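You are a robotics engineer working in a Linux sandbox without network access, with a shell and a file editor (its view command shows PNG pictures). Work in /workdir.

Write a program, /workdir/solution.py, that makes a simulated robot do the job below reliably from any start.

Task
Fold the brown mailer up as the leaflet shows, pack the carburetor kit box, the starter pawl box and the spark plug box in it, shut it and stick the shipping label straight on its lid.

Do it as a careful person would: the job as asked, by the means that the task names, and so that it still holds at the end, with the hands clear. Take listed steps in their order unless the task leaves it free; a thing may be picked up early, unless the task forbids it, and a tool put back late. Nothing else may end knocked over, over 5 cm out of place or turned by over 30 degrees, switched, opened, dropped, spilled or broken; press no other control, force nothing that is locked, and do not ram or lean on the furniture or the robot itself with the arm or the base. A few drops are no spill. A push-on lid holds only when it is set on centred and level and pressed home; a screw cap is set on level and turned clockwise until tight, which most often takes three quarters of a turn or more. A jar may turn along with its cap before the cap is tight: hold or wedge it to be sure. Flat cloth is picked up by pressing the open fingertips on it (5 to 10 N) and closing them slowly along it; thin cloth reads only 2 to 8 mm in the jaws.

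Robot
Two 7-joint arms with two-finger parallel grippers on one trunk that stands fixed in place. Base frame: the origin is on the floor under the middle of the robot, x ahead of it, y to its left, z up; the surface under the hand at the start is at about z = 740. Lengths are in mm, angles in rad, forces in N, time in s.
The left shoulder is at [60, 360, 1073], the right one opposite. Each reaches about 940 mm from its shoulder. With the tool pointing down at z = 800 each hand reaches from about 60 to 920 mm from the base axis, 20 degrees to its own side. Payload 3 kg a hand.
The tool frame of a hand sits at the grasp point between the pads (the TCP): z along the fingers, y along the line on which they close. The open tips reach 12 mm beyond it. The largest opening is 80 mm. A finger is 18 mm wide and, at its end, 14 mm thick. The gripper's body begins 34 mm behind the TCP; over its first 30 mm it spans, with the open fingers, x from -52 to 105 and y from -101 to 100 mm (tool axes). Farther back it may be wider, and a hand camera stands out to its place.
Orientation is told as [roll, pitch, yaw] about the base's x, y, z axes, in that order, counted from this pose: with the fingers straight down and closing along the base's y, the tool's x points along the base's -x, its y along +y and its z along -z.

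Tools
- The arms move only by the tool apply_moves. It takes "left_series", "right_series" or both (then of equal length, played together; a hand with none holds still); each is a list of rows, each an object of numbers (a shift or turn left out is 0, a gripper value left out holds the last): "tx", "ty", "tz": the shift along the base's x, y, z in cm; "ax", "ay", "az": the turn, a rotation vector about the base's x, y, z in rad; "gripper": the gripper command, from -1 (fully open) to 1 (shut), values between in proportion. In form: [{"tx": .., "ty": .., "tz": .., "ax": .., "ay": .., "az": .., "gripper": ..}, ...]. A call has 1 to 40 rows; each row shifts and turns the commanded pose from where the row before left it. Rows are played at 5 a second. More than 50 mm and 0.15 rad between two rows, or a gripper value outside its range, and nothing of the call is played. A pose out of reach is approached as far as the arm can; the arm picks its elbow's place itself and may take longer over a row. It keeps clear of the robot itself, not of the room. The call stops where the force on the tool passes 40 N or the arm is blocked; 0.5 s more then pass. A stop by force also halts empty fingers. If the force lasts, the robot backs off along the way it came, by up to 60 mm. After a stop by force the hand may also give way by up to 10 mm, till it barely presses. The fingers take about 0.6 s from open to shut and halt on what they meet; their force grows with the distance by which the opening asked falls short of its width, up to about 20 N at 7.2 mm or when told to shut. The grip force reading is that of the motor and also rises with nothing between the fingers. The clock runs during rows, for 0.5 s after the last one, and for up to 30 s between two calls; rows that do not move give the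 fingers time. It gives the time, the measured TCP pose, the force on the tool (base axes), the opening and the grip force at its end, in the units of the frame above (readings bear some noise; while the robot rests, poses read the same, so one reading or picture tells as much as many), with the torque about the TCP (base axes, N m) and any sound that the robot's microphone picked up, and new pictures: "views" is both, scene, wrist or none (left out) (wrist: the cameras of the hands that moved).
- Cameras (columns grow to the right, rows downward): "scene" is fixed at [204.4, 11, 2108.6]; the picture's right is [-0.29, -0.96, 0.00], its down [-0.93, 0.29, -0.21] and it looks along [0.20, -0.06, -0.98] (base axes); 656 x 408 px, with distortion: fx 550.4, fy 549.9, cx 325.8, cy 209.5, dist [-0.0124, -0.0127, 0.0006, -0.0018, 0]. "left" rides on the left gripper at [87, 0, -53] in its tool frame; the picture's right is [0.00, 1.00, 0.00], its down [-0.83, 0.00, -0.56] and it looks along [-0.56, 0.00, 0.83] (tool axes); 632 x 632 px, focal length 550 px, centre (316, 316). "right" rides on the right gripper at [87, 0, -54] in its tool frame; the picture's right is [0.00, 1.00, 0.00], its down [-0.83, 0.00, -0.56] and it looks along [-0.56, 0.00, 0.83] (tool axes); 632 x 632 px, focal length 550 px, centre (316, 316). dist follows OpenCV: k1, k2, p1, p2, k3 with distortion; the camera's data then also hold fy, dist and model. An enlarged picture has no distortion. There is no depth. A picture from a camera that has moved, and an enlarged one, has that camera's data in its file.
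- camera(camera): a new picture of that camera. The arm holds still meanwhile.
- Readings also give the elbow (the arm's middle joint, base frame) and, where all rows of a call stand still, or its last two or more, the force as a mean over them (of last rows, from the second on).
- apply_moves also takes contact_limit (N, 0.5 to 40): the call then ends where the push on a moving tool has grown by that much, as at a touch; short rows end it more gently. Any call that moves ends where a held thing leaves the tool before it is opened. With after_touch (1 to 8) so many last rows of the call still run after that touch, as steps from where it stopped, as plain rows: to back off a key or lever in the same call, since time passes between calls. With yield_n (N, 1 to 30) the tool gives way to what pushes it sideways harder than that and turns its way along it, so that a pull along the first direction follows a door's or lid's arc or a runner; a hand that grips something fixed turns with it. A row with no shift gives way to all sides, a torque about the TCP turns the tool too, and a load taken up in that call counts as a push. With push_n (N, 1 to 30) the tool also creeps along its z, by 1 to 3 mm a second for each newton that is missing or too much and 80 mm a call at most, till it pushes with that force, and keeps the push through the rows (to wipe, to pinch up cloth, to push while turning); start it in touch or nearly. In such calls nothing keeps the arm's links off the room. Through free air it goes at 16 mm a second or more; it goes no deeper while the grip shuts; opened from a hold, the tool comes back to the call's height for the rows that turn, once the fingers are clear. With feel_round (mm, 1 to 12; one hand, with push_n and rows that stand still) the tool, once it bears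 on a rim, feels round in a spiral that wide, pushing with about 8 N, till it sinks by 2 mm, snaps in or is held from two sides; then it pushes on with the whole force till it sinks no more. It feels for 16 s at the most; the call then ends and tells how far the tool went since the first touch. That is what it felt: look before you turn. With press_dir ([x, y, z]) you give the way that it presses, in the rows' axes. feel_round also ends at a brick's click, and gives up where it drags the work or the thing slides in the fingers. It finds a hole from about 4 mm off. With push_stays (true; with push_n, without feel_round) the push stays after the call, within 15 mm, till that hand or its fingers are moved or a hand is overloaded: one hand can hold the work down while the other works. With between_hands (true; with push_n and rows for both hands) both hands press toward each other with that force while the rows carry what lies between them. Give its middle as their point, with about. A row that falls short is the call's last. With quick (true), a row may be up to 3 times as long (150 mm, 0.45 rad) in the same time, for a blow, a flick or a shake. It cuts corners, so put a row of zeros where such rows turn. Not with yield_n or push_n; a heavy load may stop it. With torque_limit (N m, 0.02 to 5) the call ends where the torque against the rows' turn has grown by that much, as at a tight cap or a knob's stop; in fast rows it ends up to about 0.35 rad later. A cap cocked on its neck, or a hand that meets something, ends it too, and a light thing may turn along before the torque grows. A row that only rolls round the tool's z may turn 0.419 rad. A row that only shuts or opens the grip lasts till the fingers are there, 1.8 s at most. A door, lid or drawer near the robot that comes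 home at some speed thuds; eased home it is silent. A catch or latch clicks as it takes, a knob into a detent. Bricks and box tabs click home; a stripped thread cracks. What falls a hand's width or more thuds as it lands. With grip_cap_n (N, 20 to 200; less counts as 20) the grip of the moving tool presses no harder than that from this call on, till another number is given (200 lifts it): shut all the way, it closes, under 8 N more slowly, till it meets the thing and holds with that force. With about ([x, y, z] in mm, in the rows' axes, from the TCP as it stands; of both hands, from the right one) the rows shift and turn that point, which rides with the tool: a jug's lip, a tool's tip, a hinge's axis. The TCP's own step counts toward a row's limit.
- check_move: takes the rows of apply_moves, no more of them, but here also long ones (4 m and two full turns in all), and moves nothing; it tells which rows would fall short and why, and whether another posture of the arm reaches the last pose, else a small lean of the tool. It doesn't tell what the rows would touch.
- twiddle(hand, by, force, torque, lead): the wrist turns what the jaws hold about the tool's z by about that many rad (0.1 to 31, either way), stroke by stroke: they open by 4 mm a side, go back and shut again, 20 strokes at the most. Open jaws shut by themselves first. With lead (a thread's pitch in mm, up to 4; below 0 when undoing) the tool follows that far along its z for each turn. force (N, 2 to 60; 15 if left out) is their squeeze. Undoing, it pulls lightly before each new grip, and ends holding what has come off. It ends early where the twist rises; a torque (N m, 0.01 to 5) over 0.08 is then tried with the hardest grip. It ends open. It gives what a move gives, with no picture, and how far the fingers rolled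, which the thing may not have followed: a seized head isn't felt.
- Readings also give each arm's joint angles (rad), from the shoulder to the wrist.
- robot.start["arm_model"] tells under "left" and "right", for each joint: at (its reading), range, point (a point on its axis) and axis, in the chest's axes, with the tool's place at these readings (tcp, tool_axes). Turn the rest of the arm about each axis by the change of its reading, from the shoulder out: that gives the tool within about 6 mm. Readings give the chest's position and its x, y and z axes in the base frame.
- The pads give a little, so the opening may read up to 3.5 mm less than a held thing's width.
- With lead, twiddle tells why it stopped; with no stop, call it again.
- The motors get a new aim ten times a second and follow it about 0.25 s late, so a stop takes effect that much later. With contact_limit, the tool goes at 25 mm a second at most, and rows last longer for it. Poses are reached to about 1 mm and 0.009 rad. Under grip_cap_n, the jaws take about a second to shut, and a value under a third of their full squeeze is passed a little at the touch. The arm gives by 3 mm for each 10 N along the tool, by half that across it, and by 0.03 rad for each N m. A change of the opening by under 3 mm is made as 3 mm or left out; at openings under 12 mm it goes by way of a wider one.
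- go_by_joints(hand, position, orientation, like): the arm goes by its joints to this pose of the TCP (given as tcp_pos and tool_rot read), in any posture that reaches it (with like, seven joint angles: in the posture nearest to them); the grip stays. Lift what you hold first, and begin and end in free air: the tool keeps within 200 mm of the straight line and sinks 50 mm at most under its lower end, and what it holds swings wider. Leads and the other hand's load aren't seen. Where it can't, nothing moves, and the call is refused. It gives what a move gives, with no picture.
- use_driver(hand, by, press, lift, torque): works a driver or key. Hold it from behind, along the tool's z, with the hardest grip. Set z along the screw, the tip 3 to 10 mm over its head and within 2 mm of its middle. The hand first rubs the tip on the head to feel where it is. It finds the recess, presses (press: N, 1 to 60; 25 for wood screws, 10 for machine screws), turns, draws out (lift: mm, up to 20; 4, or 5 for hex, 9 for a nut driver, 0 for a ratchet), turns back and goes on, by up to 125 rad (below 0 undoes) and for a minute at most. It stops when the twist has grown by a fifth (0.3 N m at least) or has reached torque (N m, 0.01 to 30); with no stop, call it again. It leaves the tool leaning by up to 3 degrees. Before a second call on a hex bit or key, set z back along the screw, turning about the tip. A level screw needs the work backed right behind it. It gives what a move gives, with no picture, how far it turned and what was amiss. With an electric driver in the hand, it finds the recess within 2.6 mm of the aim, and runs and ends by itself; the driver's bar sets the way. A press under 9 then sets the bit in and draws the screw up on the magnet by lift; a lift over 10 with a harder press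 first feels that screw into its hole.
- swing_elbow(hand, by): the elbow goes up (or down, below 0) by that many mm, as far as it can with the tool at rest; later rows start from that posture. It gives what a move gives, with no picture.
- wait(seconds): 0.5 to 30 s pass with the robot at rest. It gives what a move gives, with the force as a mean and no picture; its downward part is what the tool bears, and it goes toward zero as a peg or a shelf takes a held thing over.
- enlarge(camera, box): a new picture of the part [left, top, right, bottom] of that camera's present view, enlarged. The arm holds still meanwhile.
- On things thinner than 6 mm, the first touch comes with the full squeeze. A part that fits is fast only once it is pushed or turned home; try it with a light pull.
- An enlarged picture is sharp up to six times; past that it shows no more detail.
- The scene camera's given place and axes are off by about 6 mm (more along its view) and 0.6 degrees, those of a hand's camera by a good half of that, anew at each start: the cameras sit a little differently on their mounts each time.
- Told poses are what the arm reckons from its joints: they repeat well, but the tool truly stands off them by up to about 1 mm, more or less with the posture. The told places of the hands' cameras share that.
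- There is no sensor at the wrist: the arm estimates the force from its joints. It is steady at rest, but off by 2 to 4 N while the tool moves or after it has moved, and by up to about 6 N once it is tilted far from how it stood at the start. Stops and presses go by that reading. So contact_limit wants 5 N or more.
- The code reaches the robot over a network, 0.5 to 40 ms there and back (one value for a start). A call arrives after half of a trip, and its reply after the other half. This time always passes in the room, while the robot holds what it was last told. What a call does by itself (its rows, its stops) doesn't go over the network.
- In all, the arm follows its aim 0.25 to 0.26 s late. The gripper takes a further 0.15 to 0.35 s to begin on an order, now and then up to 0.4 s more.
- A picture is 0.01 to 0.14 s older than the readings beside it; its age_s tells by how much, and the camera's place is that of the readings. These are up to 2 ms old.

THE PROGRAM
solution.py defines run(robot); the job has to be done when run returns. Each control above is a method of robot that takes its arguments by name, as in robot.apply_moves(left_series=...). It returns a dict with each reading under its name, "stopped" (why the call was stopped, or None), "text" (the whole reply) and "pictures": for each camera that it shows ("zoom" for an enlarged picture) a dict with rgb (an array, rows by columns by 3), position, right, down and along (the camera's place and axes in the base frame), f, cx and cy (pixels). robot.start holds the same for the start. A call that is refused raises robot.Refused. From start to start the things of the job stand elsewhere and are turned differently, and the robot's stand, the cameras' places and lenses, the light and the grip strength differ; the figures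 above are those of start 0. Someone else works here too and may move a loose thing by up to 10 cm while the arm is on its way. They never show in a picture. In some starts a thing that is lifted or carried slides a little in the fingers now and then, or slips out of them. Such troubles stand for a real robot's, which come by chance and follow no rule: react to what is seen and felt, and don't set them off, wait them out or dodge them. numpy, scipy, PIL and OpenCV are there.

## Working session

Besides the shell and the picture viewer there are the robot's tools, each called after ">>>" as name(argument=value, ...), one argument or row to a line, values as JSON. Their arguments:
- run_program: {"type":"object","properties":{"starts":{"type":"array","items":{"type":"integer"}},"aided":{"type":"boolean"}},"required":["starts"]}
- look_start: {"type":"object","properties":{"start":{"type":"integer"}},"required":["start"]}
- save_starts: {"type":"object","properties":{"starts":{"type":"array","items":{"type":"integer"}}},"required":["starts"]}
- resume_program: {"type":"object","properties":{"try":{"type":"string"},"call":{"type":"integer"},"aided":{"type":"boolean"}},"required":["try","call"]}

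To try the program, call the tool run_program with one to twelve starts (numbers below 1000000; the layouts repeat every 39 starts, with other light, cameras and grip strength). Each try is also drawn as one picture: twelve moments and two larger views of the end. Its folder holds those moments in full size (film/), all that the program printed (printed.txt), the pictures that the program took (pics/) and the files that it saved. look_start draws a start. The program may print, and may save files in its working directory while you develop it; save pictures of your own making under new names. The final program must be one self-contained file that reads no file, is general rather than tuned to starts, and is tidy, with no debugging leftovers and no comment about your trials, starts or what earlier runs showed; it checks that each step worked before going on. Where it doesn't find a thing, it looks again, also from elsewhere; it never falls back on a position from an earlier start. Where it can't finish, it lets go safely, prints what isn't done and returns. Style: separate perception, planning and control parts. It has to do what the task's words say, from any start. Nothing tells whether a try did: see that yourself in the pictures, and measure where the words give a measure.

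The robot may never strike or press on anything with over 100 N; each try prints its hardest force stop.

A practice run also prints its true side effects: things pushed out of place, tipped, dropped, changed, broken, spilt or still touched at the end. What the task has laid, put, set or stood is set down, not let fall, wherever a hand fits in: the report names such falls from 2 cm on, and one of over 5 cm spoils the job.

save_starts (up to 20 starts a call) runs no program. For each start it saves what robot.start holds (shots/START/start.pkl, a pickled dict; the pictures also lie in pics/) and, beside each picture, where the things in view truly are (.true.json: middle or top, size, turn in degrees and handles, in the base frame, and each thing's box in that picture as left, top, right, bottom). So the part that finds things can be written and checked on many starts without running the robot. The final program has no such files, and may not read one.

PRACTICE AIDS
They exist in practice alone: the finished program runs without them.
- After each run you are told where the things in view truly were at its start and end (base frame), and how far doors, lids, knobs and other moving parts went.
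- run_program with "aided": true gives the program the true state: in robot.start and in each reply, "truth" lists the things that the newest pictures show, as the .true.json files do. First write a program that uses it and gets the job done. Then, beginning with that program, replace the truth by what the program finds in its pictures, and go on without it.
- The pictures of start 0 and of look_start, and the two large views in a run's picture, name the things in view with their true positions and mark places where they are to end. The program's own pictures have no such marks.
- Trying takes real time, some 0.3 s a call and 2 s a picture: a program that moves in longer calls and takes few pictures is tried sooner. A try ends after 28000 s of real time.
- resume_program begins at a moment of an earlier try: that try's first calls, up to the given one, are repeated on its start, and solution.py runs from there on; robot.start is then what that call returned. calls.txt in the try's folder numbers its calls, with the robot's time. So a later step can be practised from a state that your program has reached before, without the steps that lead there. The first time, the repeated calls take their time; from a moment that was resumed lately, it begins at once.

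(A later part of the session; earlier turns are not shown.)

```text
truly, at the start (base frame, mm): brown mailer middle [409.0, -90.0, 741.0], turned -58.0 degrees; carburetor kit box middle [474.0, 225.0, 748.0], turned -7.0 degrees; brown mailer inside top [413.0, -88.0, 743.0], turned -58.0 degrees; starter pawl box middle [635.0, 179.0, 748.0], turned 12.0 degrees; spark plug box middle [317.0, 254.0, 751.0], turned 19.0 degrees; shipping label middle [642.0, -314.0, 815.0], turned -65.0 degrees; brown mailer right back ear middle [552.0, -146.0, 741.0], turned to 0.0 degrees (shut 90.0, open 0.0); brown mailer right wall top middle [497.0, -232.0, 741.0], turned to 0.0 degrees (shut 90.0, open 0.0); brown mailer right outer wall middle [478.0, -202.0, 741.0], turned to 0.0 degrees (shut 90.0, open 0.0); brown mailer right inner wall middle [515.0, -262.0, 741.0], turned to 0.0 degrees (shut 90.0, open 0.0); label feeder middle [672.0, -300.0, 777.0], turned -65.0 degrees; brown mailer right lid wing middle [627.0, -87.0, 741.0], turned to 0.0 degrees (shut 90.0, open 0.0); brown mailer back wall middle [489.0, -41.0, 741.0], turned to -0.0 degrees (shut 90.0, open 0.0); brown mailer right front ear middle [395.0, -243.0, 741.0], turned to -0.0 degrees (shut 90.0, open 0.0); brown mailer lid middle [568.0, 7.0, 741.0], turned to -0.0 degrees (shut 90.0, open 0.0); brown mailer left lid wing middle [510.0, 102.0, 741.0], turned to 0.0 degrees (shut 90.0, open 0.0)
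truly, at the end (base frame, mm): brown mailer middle [404.0, -41.0, 741.0], turned -91.0 degrees; shipping label middle [405.0, -59.0, 806.0], turned -91.0 degrees; brown mailer left wall top middle [405.0, 54.0, 807.0], turned to 82.9 degrees (shut 90.0, open 0.0); brown mailer right wall top middle [402.0, -136.0, 807.0], turned to 89.0 degrees (shut 90.0, open 0.0); brown mailer left outer wall middle [405.0, 57.0, 774.0], turned to 89.6 degrees (shut 90.0, open 0.0); brown mailer left lid wing middle [406.0, 46.0, 780.0], turned to 89.1 degrees (shut 90.0, open 0.0); brown mailer left inner wall middle [405.0, 50.0, 775.0], turned to 96.5 degrees (shut 90.0, open 0.0); brown mailer right outer wall middle [402.0, -140.0, 774.0], turned to 89.6 degrees (shut 90.0, open 0.0); brown mailer right lid wing middle [403.0, -128.0, 780.0], turned to 89.1 degrees (shut 90.0, open 0.0); brown mailer right inner wall middle [402.0, -132.0, 775.0], turned to 90.4 degrees (shut 90.0, open 0.0); label feeder middle [673.0, -300.0, 777.0], turned -66.0 degrees; brown mailer right front ear middle [368.0, -136.0, 773.0], turned to 89.5 degrees (shut 90.0, open 0.0); brown mailer lid middle [404.0, -41.0, 804.0], turned to 91.5 degrees (shut 90.0, open 0.0); brown mailer back wall middle [465.0, -42.0, 774.0], turned to 90.7 degrees (shut 90.0, open 0.0); brown mailer tuck flap middle [345.0, -40.0, 773.0], turned to 88.1 degrees (shut 90.0, open 0.0); brown mailer front wall middle [342.0, -40.0, 774.0], turned to 89.3 degrees (shut 90.0, open 0.0)
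truly, parts that move: brown mailer right back ear turns from 90 (shut) to 0 (open) degrees: 0 at the start, -0.9 to 149.7 on the way, 89.6 at the end; brown mailer right wall top turns from 90 (shut) to 0 (open) degrees: 0 at the start, -0.1 to 98.3 on the way, 89 at the end; brown mailer right outer wall turns from 90 (shut) to 0 (open) degrees: 0 at the start, 0 to 90.4 on the way, 89.6 at the end; brown mailer right inner wall turns from 90 (shut) to 0 (open) degrees: 0 at the start, 0 to 110.7 on the way, 90.4 at the end; brown mailer right lid wing turns from 90 (shut) to 0 (open) degrees: 0 at the start, 0 to 149.5 on the way, 89.1 at the end; brown mailer back wall turns from 90 (shut) to 0 (open) degrees: -0 at the start, -0 to 140.3 on the way, 90.7 at the end; brown mailer right front ear turns from 90 (shut) to 0 (open) degrees: -0 at the start, -21.7 to 151 on the way, 89.5 at the end; brown mailer lid turns from 90 (shut) to 0 (open) degrees: -0 at the start, -51.2 to 91.5 on the way, 91.5 at the end
Trying to roll the left side in: stopped in row 3 (left hand): the force on the tool passed its limit at 40 N (the readings are from after the stop); the commanded pose is now the measured one
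The job is done.

start 231: the program ran to its end; ended at 986 s after 649 calls; force stops 0; side effects: none; picture: runs/086_start231/film.png
truly, at the start (base frame, mm): brown mailer middle [578.0, -88.0, 741.0], turned -140.0 degrees; carburetor kit box middle [442.0, 269.0, 748.0], turned -79.0 degrees; brown mailer inside top [580.0, -91.0, 743.0], turned -140.0 degrees; starter pawl box middle [618.0, 289.0, 748.0], turned 5.0 degrees; spark plug box middle [674.0, 173.0, 751.0], turned 75.0 degrees; shipping label middle [485.0, -378.0, 815.0], turned -84.0 degrees; brown mailer right back ear middle [544.0, -238.0, 741.0], turned to 0.0 degrees (shut 90.0, open 0.0); label feeder middle [518.0, -374.0, 777.0], turned -84.0 degrees; brown mailer right lid wing middle [613.0, -303.0, 741.0], turned to 0.0 degrees (shut 90.0, open 0.0); brown mailer back wall middle [639.0, -160.0, 741.0], turned to -0.0 degrees (shut 90.0, open 0.0); brown mailer right outer wall middle [478.0, -172.0, 741.0], turned to 0.0 degrees (shut 90.0, open 0.0); brown mailer lid middle [698.0, -231.0, 741.0], turned to -0.0 degrees (shut 90.0, open 0.0); brown mailer right wall top middle [450.0, -196.0, 741.0], turned to 0.0 degrees (shut 90.0, open 0.0); brown mailer right inner wall middle [423.0, -218.0, 741.0], turned to 0.0 degrees (shut 90.0, open 0.0); brown mailer left front ear middle [612.0, 62.0, 741.0], turned to -0.0 degrees (shut 90.0, open 0.0); brown mailer tuck flap middle [755.0, -299.0, 741.0], turned to -0.0 degrees (shut 90.0, open 0.0)
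truly, at the end (base frame, mm): brown mailer middle [434.0, 1.0, 741.0], turned -91.0 degrees; shipping label middle [436.0, -17.0, 806.0], turned -91.0 degrees; label feeder middle [518.0, -374.0, 777.0], turned -84.0 degrees; brown mailer right wall top middle [434.0, -94.0, 807.0], turned to 82.7 degrees (shut 90.0, open 0.0); brown mailer left wall top middle [435.0, 96.0, 807.0], turned to 80.2 degrees (shut 90.0, open 0.0); brown mailer right outer wall middle [434.0, -98.0, 774.0], turned to 89.6 degrees (shut 90.0, open 0.0); brown mailer left outer wall middle [435.0, 99.0, 774.0], turned to 89.7 degrees (shut 90.0, open 0.0); brown mailer right lid wing middle [435.0, -87.0, 780.0], turned to 89.1 degrees (shut 90.0, open 0.0); brown mailer right inner wall middle [434.0, -91.0, 775.0], turned to 96.6 degrees (shut 90.0, open 0.0); brown mailer left lid wing middle [436.0, 88.0, 780.0], turned to 89.1 degrees (shut 90.0, open 0.0); brown mailer left inner wall middle [435.0, 92.0, 776.0], turned to 99.1 degrees (shut 90.0, open 0.0); brown mailer right front ear middle [399.0, -94.0, 773.0], turned to 89.5 degrees (shut 90.0, open 0.0); brown mailer left front ear middle [401.0, 96.0, 773.0], turned to 89.6 degrees (shut 90.0, open 0.0); brown mailer lid middle [435.0, 1.0, 804.0], turned to 91.4 degrees (shut 90.0, open 0.0); brown mailer back wall middle [496.0, 0.0, 774.0], turned to 90.8 degrees (shut 90.0, open 0.0); brown mailer tuck flap middle [376.0, 1.0, 773.0], turned to 88.1 degrees (shut 90.0, open 0.0)
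truly, parts that move: brown mailer right back ear turns from 90 (shut) to 0 (open) degrees: 0 at the start, -10.3 to 149.3 on the way, 89.6 at the end; brown mailer right lid wing turns from 90 (shut) to 0 (open) degrees: 0 at the start, 0 to 149.9 on the way, 89.1 at the end; brown mailer back wall turns from 90 (shut) to 0 (open) degrees: -0 at the start, -0 to 139.8 on the way, 90.8 at the end; brown mailer right outer wall turns from 90 (shut) to 0 (open) degrees: 0 at the start, 0 to 90.4 on the way, 89.6 at the end; brown mailer lid turns from 90 (shut) to 0 (open) degrees: -0 at the start, -48.5 to 91.5 on the way, 91.4 at the end; brown mailer right wall top turns from 90 (shut) to 0 (open) degrees: 0 at the start, -0.1 to 98.4 on the way, 82.7 at the end; brown mailer right inner wall turns from 90 (shut) to 0 (open) degrees: 0 at the start, 0 to 110.5 on the way, 96.6 at the end; brown mailer left front ear turns from 90 (shut) to 0 (open) degrees: -0 at the start, -20.5 to 151.8 on the way, 89.6 at the end
Trying to slide the blank to the table's edge: stopped (left hand): the held thing left the tool; the commanded pose is now the measured one
The job is done.

start 232: the program ran to its end; ended at 894 s after 564 calls; force stops 1, the hardest at 40 N; side effects: none; picture: runs/086_start232/film.png
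truly, at the start (base frame, mm): brown mailer middle [569.0, 15.0, 741.0], turned -71.0 degrees; carburetor kit box middle [714.0, 279.0, 748.0], turned -138.0 degrees; brown mailer inside top [573.0, 17.0, 743.0], turned -71.0 degrees; starter pawl box middle [836.0, 331.0, 748.0], turned -138.0 degrees; spark plug box middle [552.0, 336.0, 751.0], turned 36.0 degrees; shipping label middle [569.0, -423.0, 815.0], turned -99.0 degrees; brown mailer right front ear middle [522.0, -131.0, 741.0], turned to -0.0 degrees (shut 90.0, open 0.0); brown mailer left inner wall middle [502.0, 206.0, 741.0], turned to 0.0 degrees (shut 90.0, open 0.0); brown mailer right outer wall middle [612.0, -108.0, 741.0], turned to 0.0 degrees (shut 90.0, open 0.0); brown mailer right wall top middle [624.0, -142.0, 741.0], turned to 0.0 degrees (shut 90.0, open 0.0); brown mailer left wall top middle [514.0, 173.0, 741.0], turned to 0.0 degrees (shut 90.0, open 0.0); brown mailer right inner wall middle [635.0, -176.0, 741.0], turned to 0.0 degrees (shut 90.0, open 0.0); brown mailer front wall middle [480.0, -16.0, 741.0], turned to 0.0 degrees (shut 90.0, open 0.0); brown mailer left outer wall middle [526.0, 139.0, 741.0], turned to 0.0 degrees (shut 90.0, open 0.0); brown mailer left front ear middle [441.0, 100.0, 741.0], turned to -0.0 degrees (shut 90.0, open 0.0); brown mailer right back ear middle [697.0, -70.0, 741.0], turned to 0.0 degrees (shut 90.0, open 0.0)
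truly, at the end (base frame, mm): brown mailer middle [463.0, 2.0, 741.0], turned -91.0 degrees; shipping label middle [465.0, -18.0, 806.0], turned -91.0 degrees; brown mailer left wall top middle [465.0, 97.0, 807.0], turned to 80.3 degrees (shut 90.0, open 0.0); brown mailer right wall top middle [460.0, -93.0, 807.0], turned to 87.2 degrees (shut 90.0, open 0.0); brown mailer left outer wall middle [465.0, 100.0, 774.0], turned to 89.7 degrees (shut 90.0, open 0.0); brown mailer right outer wall middle [460.0, -97.0, 774.0], turned to 89.6 degrees (shut 90.0, open 0.0); brown mailer right lid wing middle [461.0, -85.0, 780.0], turned to 89.1 degrees (shut 90.0, open 0.0); brown mailer left lid wing middle [466.0, 89.0, 780.0], turned to 89.1 degrees (shut 90.0, open 0.0); brown mailer left inner wall middle [465.0, 93.0, 776.0], turned to 98.9 degrees (shut 90.0, open 0.0); brown mailer right inner wall middle [461.0, -89.0, 775.0], turned to 92.2 degrees (shut 90.0, open 0.0); brown mailer left front ear middle [431.0, 98.0, 773.0], turned to 89.6 degrees (shut 90.0, open 0.0); label feeder middle [602.0, -427.0, 777.0], turned -99.0 degrees; brown mailer lid middle [463.0, 2.0, 804.0], turned to 91.4 degrees (shut 90.0, open 0.0); brown mailer back wall middle [524.0, 1.0, 774.0], turned to 90.8 degrees (shut 90.0, open 0.0); brown mailer tuck flap middle [404.0, 3.0, 773.0], turned to 88.2 degrees (shut 90.0, open 0.0); brown mailer front wall middle [401.0, 3.0, 774.0], turned to 89.3 degrees (shut 90.0, open 0.0)
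truly, parts that move: brown mailer right front ear turns from 90 (shut) to 0 (open) degrees: -0 at the start, -19.1 to 153.2 on the way, 89.5 at the end; brown mailer left inner wall turns from 90 (shut) to 0 (open) degrees: 0 at the start, 0 to 109.9 on the way, 98.9 at the end; brown mailer right outer wall turns from 90 (shut) to 0 (open) degrees: 0 at the start, 0 to 90.4 on the way, 89.6 at the end; brown mailer right wall top turns from 90 (shut) to 0 (open) degrees: 0 at the start, -0.1 to 99.1 on the way, 87.2 at the end; brown mailer left wall top turns from 90 (shut) to 0 (open) degrees: 0 at the start, -0.1 to 84.8 on the way, 80.3 at the end; brown mailer right inner wall turns from 90 (shut) to 0 (open) degrees: 0 at the start, 0 to 109.7 on the way, 92.2 at the end; brown mailer front wall turns from 90 (shut) to 0 (open) degrees: 0 at the start, 0 to 143.4 on the way, 89.3 at the end; brown mailer left outer wall turns from 90 (shut) to 0 (open) degrees: 0 at the start, 0 to 90.5 on the way, 89.7 at the end
Trying to fold the back wall up: stopped in row 38 (right hand): the force on the tool passed its limit at 40 N (the readings are from after the stop); the commanded pose is now the measured one
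The job is done.

start 233: the program ran to its end; ended at 905 s after 599 calls; force stops 0; side effects: none; picture: runs/086_start233/film.png
truly, at the start (base frame, mm): brown mailer middle [481.0, -133.0, 741.0], turned -74.0 degrees; carburetor kit box middle [701.0, 228.0, 748.0], turned -26.0 degrees; brown mailer inside top [485.0, -132.0, 743.0], turned -74.0 degrees; starter pawl box middle [708.0, 114.0, 748.0], turned 23.0 degrees; spark plug box middle [492.0, 195.0, 751.0], turned 110.0 degrees; shipping label middle [590.0, -481.0, 815.0], turned -76.0 degrees; brown mailer left lid wing middle [631.0, 25.0, 741.0], turned to 0.0 degrees (shut 90.0, open 0.0); brown mailer left back ear middle [537.0, 10.0, 741.0], turned to 0.0 degrees (shut 90.0, open 0.0); brown mailer left inner wall middle [426.0, 61.0, 741.0], turned to 0.0 degrees (shut 90.0, open 0.0); brown mailer left wall top middle [436.0, 27.0, 741.0], turned to 0.0 degrees (shut 90.0, open 0.0); brown mailer left outer wall middle [445.0, -7.0, 741.0], turned to 0.0 degrees (shut 90.0, open 0.0); brown mailer right outer wall middle [517.0, -260.0, 741.0], turned to 0.0 degrees (shut 90.0, open 0.0); brown mailer right wall top middle [527.0, -294.0, 741.0], turned to 0.0 degrees (shut 90.0, open 0.0); brown mailer right back ear middle [604.0, -226.0, 741.0], turned to 0.0 degrees (shut 90.0, open 0.0); brown mailer right inner wall middle [536.0, -328.0, 741.0], turned to 0.0 degrees (shut 90.0, open 0.0); brown mailer right front ear middle [425.0, -277.0, 741.0], turned to -0.0 degrees (shut 90.0, open 0.0)
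truly, at the end (base frame, mm): brown mailer middle [432.0, -48.0, 741.0], turned -90.0 degrees; shipping label middle [432.0, -69.0, 806.0], turned -90.0 degrees; brown mailer left wall top middle [432.0, 47.0, 807.0], turned to 81.4 degrees (shut 90.0, open 0.0); brown mailer right wall top middle [432.0, -144.0, 807.0], turned to 85.6 degrees (shut 90.0, open 0.0); brown mailer left outer wall middle [432.0, 50.0, 774.0], turned to 89.6 degrees (shut 90.0, open 0.0); brown mailer right outer wall middle [432.0, -147.0, 774.0], turned to 89.6 degrees (shut 90.0, open 0.0); brown mailer left lid wing middle [432.0, 39.0, 780.0], turned to 89.1 degrees (shut 90.0, open 0.0); brown mailer left inner wall middle [432.0, 43.0, 776.0], turned to 97.9 degrees (shut 90.0, open 0.0); brown mailer right lid wing middle [432.0, -136.0, 780.0], turned to 89.1 degrees (shut 90.0, open 0.0); brown mailer right inner wall middle [432.0, -140.0, 775.0], turned to 93.7 degrees (shut 90.0, open 0.0); brown mailer left front ear middle [397.0, 47.0, 773.0], turned to 89.5 degrees (shut 90.0, open 0.0); brown mailer right front ear middle [397.0, -144.0, 773.0], turned to 89.5 degrees (shut 90.0, open 0.0); label feeder middle [622.0, -473.0, 777.0], turned -76.0 degrees; brown mailer lid middle [432.0, -48.0, 804.0], turned to 91.5 degrees (shut 90.0, open 0.0); brown mailer back wall middle [493.0, -48.0, 774.0], turned to 90.7 degrees (shut 90.0, open 0.0); brown mailer tuck flap middle [373.0, -49.0, 773.0], turned to 88.1 degrees (shut 90.0, open 0.0)
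truly, parts that move: brown mailer left lid wing turns from 90 (shut) to 0 (open) degrees: 0 at the start, 0 to 150.4 on the way, 89.1 at the end; brown mailer left back ear turns from 90 (shut) to 0 (open) degrees: 0 at the start, -7.6 to 150.6 on the way, 89.6 at the end; brown mailer left inner wall turns from 90 (shut) to 0 (open) degrees: 0 at the start, 0 to 110.1 on the way, 97.9 at the end; brown mailer left wall top turns from 90 (shut) to 0 (open) degrees: 0 at the start, -0.1 to 88 on the way, 81.4 at the end; brown mailer left outer wall turns from 90 (shut) to 0 (open) degrees: 0 at the start, 0 to 90.4 on the way, 89.6 at the end; brown mailer right outer wall turns from 90 (shut) to 0 (open) degrees: 0 at the start, 0 to 90.4 on the way, 89.6 at the end; brown mailer right wall top turns from 90 (shut) to 0 (open) degrees: 0 at the start, -0.1 to 98.8 on the way, 85.6 at the end; brown mailer right back ear turns from 90 (shut) to 0 (open) degrees: 0 at the start, -1 to 149.8 on the way, 89.6 at the end
The job is done.
```

```bash
cd /workdir; cmp solution.py /tmp/solution_086.py && echo same; ls runs/086_start196 runs/086_start196/film; ls runs/086_start196/pics | tail -30; python3 -c "
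from PIL import Image
print(Image.open('runs/086_start196/film.png').size)"
```

```text
same
runs/086_start196:
calls.txt
film
film.png
pics
printed.txt
solution.py

runs/086_start196/film:
00_0s.png
01_24s.png
02_59s.png
03_98s.png
04_165s.png
05_244s.png
06_380s.png
07_532s.png
08_598s.png
09_658s.png
10_800s.png
11_913s.png
589_right.json
589_right.png
593_right.json
593_right.png
594_scene.json
594_scene.png
599_right.json
599_right.png
604_right.json
604_right.png
608_zoom.json
608_zoom.png
609_left.json
609_left.png
610_right.json
610_right.png
614_left.json
614_left.png
615_zoom.json
615_zoom.png
616_left.json
616_left.png
617_right.json
617_right.png
645_zoom.json
645_zoom.png
646_left.json
646_left.png
647_right.json
647_right.png
(1280, 1000)
```

View /workdir/runs/086_start201/film.png

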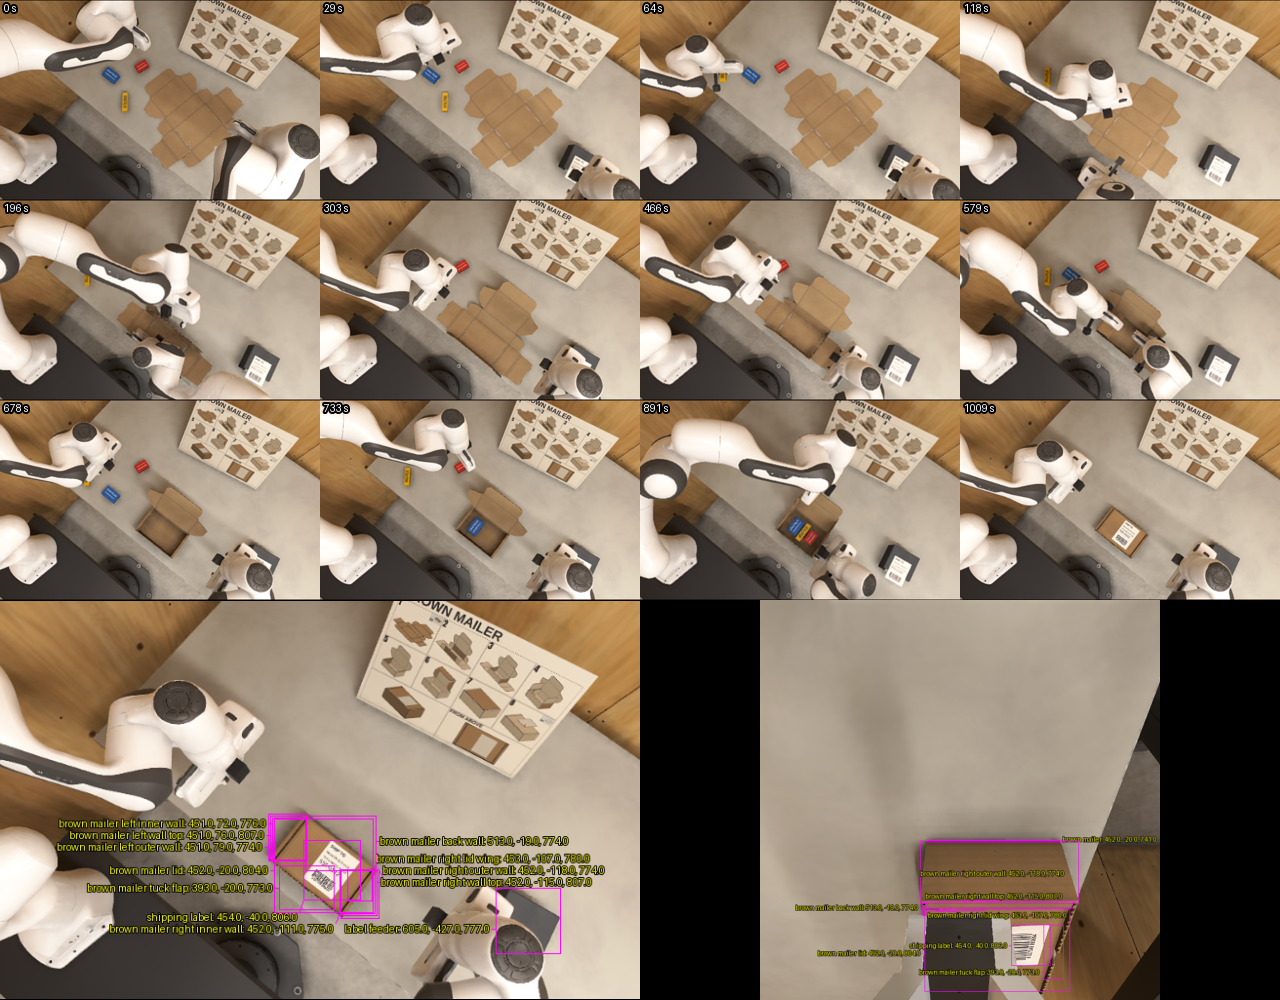

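```bash
cd /workdir; python3 - <<'E'
import glob,cv2,numpy as np
rows=[]
for r in sorted(glob.glob('runs/086_start*')):
    Z=sorted(glob.glob(r+'/pics/*_zoom.png'),key=lambda p:int(p.split('/')[-1].split('_')[0]))
    def blue(p):
        im=cv2.imread(p).astype(int);return ((im[...,0]-im[...,2])>45).mean()
    last_open=next(p for p in Z[::-1] if blue(p)>.004)
    t=[]
    for p in (last_open,Z[-1]):
        im=cv2.imread(p);s=min(420/im.shape[1],270/im.shape[0]);im=cv2.resize(im,None,fx=s,fy=s,interpolation=cv2.INTER_AREA)
        c=np.zeros((270,420,3),np.uint8);c[:im.shape[0],:im.shape[1]]=im;cv2.putText(c,r[-3:]+' '+p.split('/')[-1][:3],(4,18),0,.6,(0,255,255),2);t.append(c)
    rows.append(np.hstack(t))
cv2.imwrite('v/check086.png',np.vstack([np.hstack(rows[i:i+2]) for i in range(0,12,2)]))
E
cat runs/086_start*/printed.txt | cut -c1-110 | sort | uniq -c | sort -rn; grep -n "#" solution.py | cut -c1-170 | head -90; grep -n "open(\|pickle\|truth\|^import\|^from" solution.py
```

```text
     12 The job is done.
      2 Trying to fold the back wall up: stopped in row 38 (right hand): the force on the tool passed its limit at 40 
      1 Trying to slide the blank to the table's edge: stopped in row 9 (right hand): the force on the tool passed its
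      1 Trying to slide the blank to the table's edge: stopped (left hand): the held thing left the tool; the commande
      1 Trying to shut the lid: stopped in row 10 (right hand): the force on the tool passed its limit at 40 N (the re
      1 Trying to roll the left side in: stopped in row 3 (left hand): the force on the tool passed its limit at 40 N 
      1 Trying to pack the starter pawl box: the fingers have lost their hold
      1 Trying to pack the spark plug box: the fingers have lost their hold
      1 Trying to fold the back wall up: stopped in row 2 (right hand): the force on the tool passed its limit at 40 N
22:# ======================================================================================
23:# Geometry
24:# ======================================================================================
27:TABLE = 740.0                            # height of the table top
31:TIP = 12.2                               # the fingertips lie this far beyond the TCP
32:FINGER = 13.3                            # thickness of a fingertip along the closing line
170:CARD = 2.8                               # thickness of the board
171:WALL_CREASE = 61.7                       # the front and back creases, from the middle
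175:WALL = 64.8                              # height of the walls, crease to crease
178:RIM = 67.0                               # height of the folded box
209:LID_AT_REST = -25                        # the open lid leans back from its wall by about this much
210:WING_AT_REST = 87                        # a folded wing springs back to about this angle
286:LABEL = rectangle(-38, 38, -50, 50)      # in the label's own frame
289:LEAST_TABLE_END = 540.0                  # a wall stands at the table's left end, which lies at least this far out
290:ELBOW_MARGIN = 60                        # the middle of the elbow keeps this far from there
291:HAND_MARGIN = 125                        # and the fingers this far
301:        self.low[1] = 0                  # the shoulder is kept on one side of its singular posture
412:# ======================================================================================
413:# Perception
414:# ======================================================================================
416:CARD_WARMTH = 0.44                       # log(red / blue) of the card, over that of the grey table
949:# ======================================================================================
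950:# Planning
951:# ======================================================================================
953:TABLE_FRAME = Frame((0, 0), -90)         # the mailer is worked on with its front toward the robot
954:FREE_DEPTH = 465                         # the blank keeps to this much of the table
955:LEAFLET_DEPTH = 522                      # the leaflet stands behind this much of it
956:MIDDLE = vec(0, 60)                      # the flat blank's centre of weight
994:# ---- sliding the flat blank
1171:# ---- the small boxes
1174:GRIP_PLAY = 16                           # the fingers come down this much wider than a box
1259:# where the boxes go: across the mailer, lean of the hand, height of the fingertips
1270:# ---- the front and back walls; `end` is -1 for the front one and 1 for the back one
1292:FAR_PINCH = 126                          # so far across, a hand takes the other half of the front wall
1334:# ---- the ears
1362:# ---- the side walls
1388:# arguments of on_side
1408:# ---- the lid
1478:# ---- the label
1481:NIP_REACH = 37                           # the held label's middle lies this far beyond the fingertips
1482:LABEL_SAG = 12                           # and its far end hangs down this far
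1483:LABEL_SHOWN, LABEL_LAID = (-7, 125), (-35, 14)           # v and height of the fingertips over the lid
1484:LABEL_PINNED = 38                        # v at which the left hand holds its far end down
1533:# ======================================================================================
1534:# Control
1535:# ======================================================================================
1538:COMPLIANCE = vec(0.17, 0.17, 0.27)       # mm by which the arm gives for each N
1558:        self.clicks = 0                  # how often a click has been heard
1559:        self.trail = []                  # the rows played since a hand was last in free air
1715:        if stops is None:                # the elbow may first have to come round, with the tool at rest
1727:# ======================================================================================
1728:# The job
1729:# ======================================================================================
1750:        self.views = []                  # the newest pictures of the mailer
1751:        self.clicks_before = {}          # how many clicks had been heard when each side was begun
1752:        self.load = None                 # the hand that holds a box, and that box's name
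1753:        self.nip = None                  # how the right hand holds the label
1754:        self.laid_with = None            # how it held the label that it has laid
1771:    # ---- looking
1820:    # ---- getting about, and holding the mailer
1895:    # ---- mishaps
1963:    # ---- finding the things, and sliding the blank
2013:        with contextlib.suppress(Blocked):                # where the card catches, the stroke ends early
2021:    # ---- the small boxes
2089:    # ---- the front and back walls
2164:    # ---- the ears and the sides
2270:    # ---- the lid
2306:        self.mailer = self.mailer.folded({wing: WING_AT_REST})       # seen edge on, its angle reads only roughly
2364:    # ---- the label
2420:        self.arms.grip("right", 0)       # a label that has come away with the finger is nipped again
6:import contextlib
7:import functools
8:import itertools
9:import re
10:from typing import NamedTuple
12:import cv2
13:import numpy as np
14:from scipy.optimize import least_squares
15:from scipy.spatial.transform import Rotation
```

View /workdir/v/check086.png

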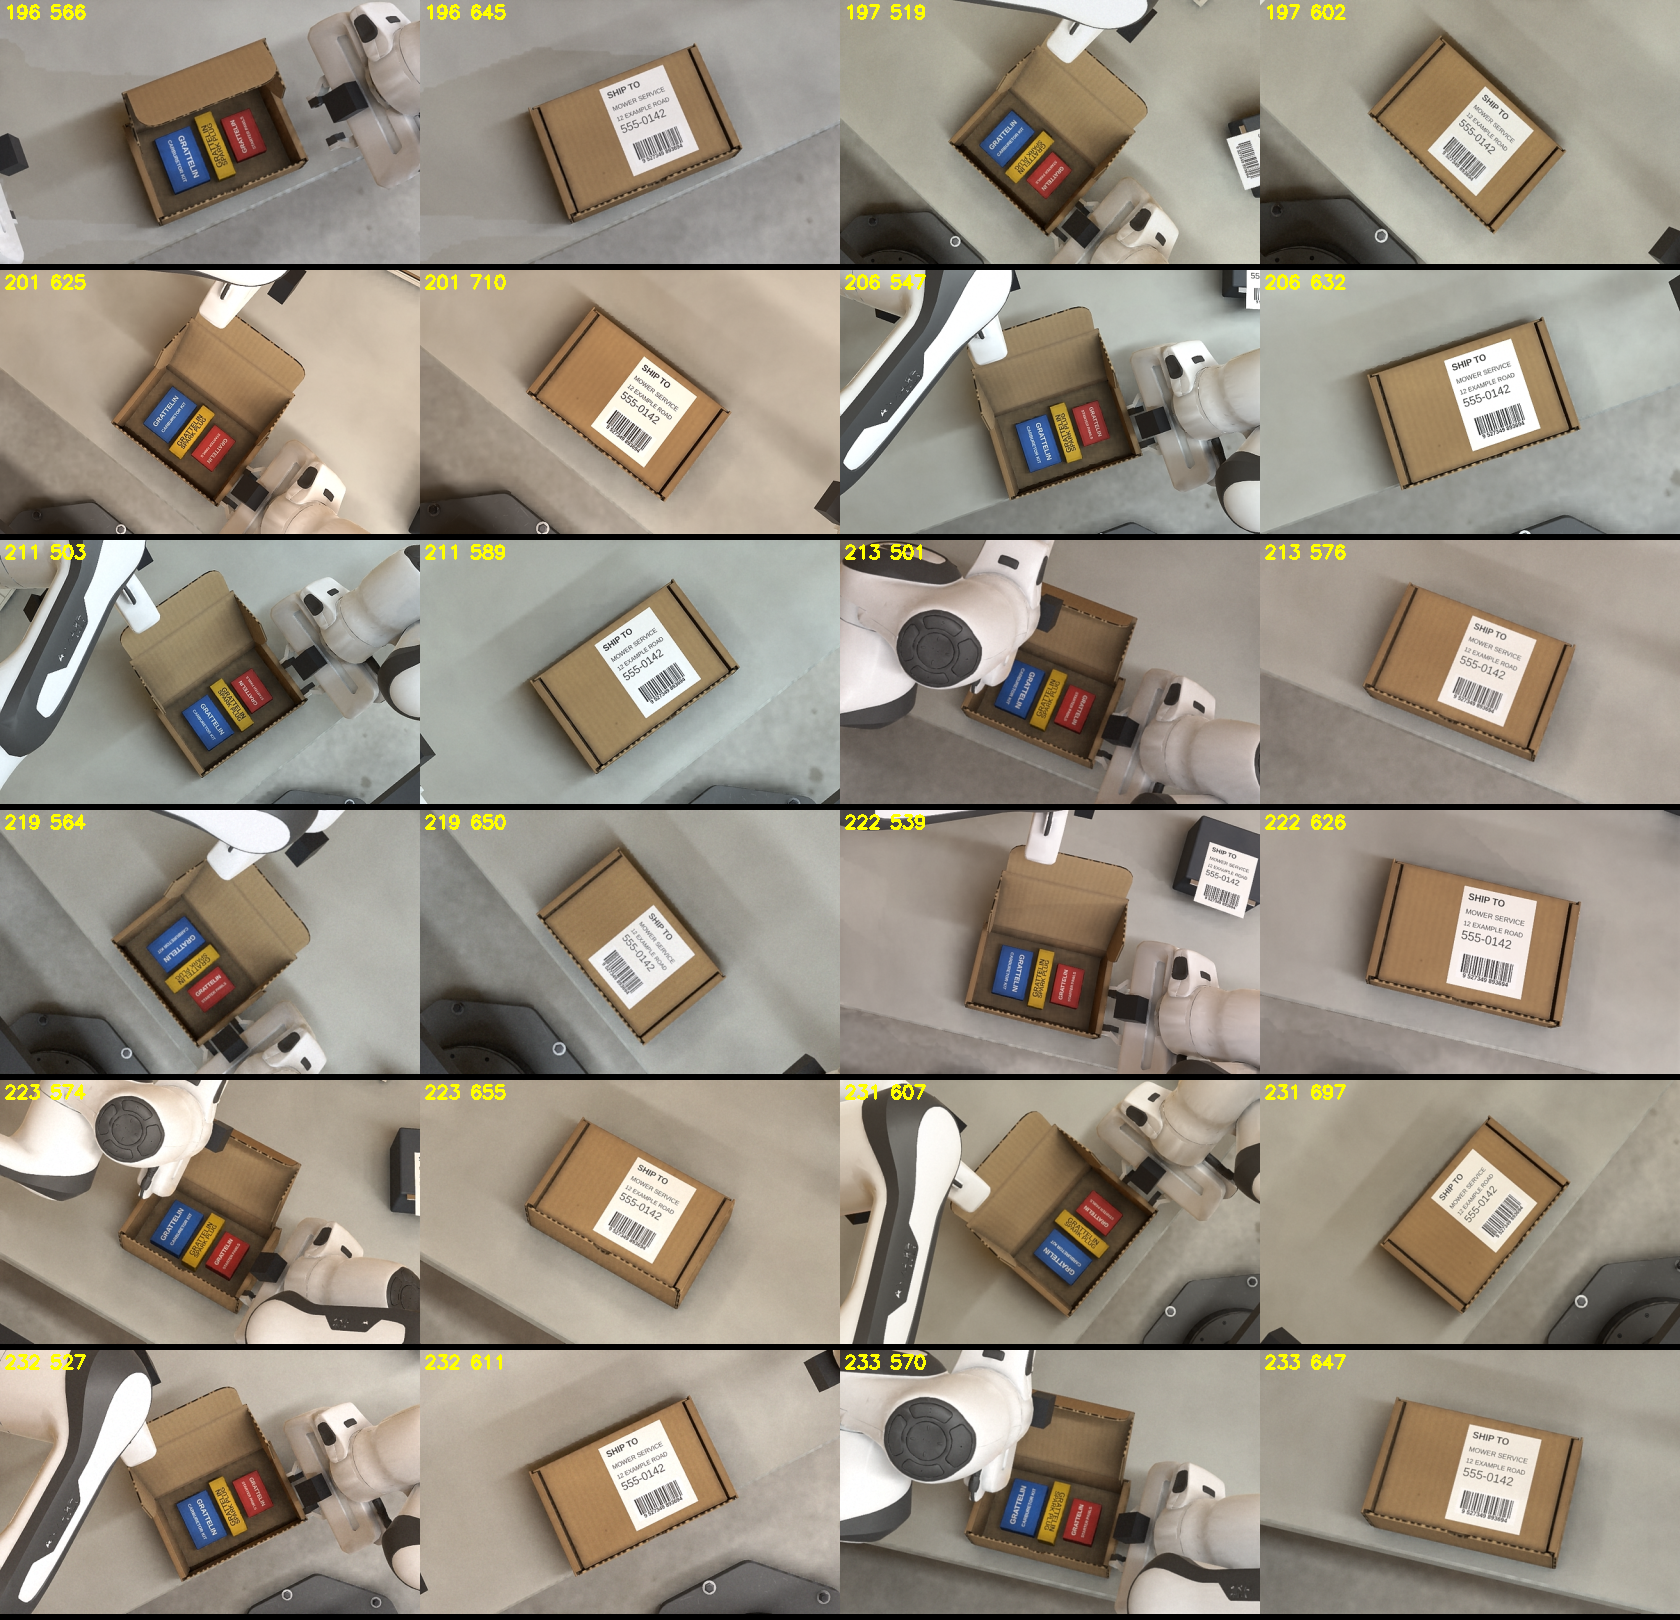

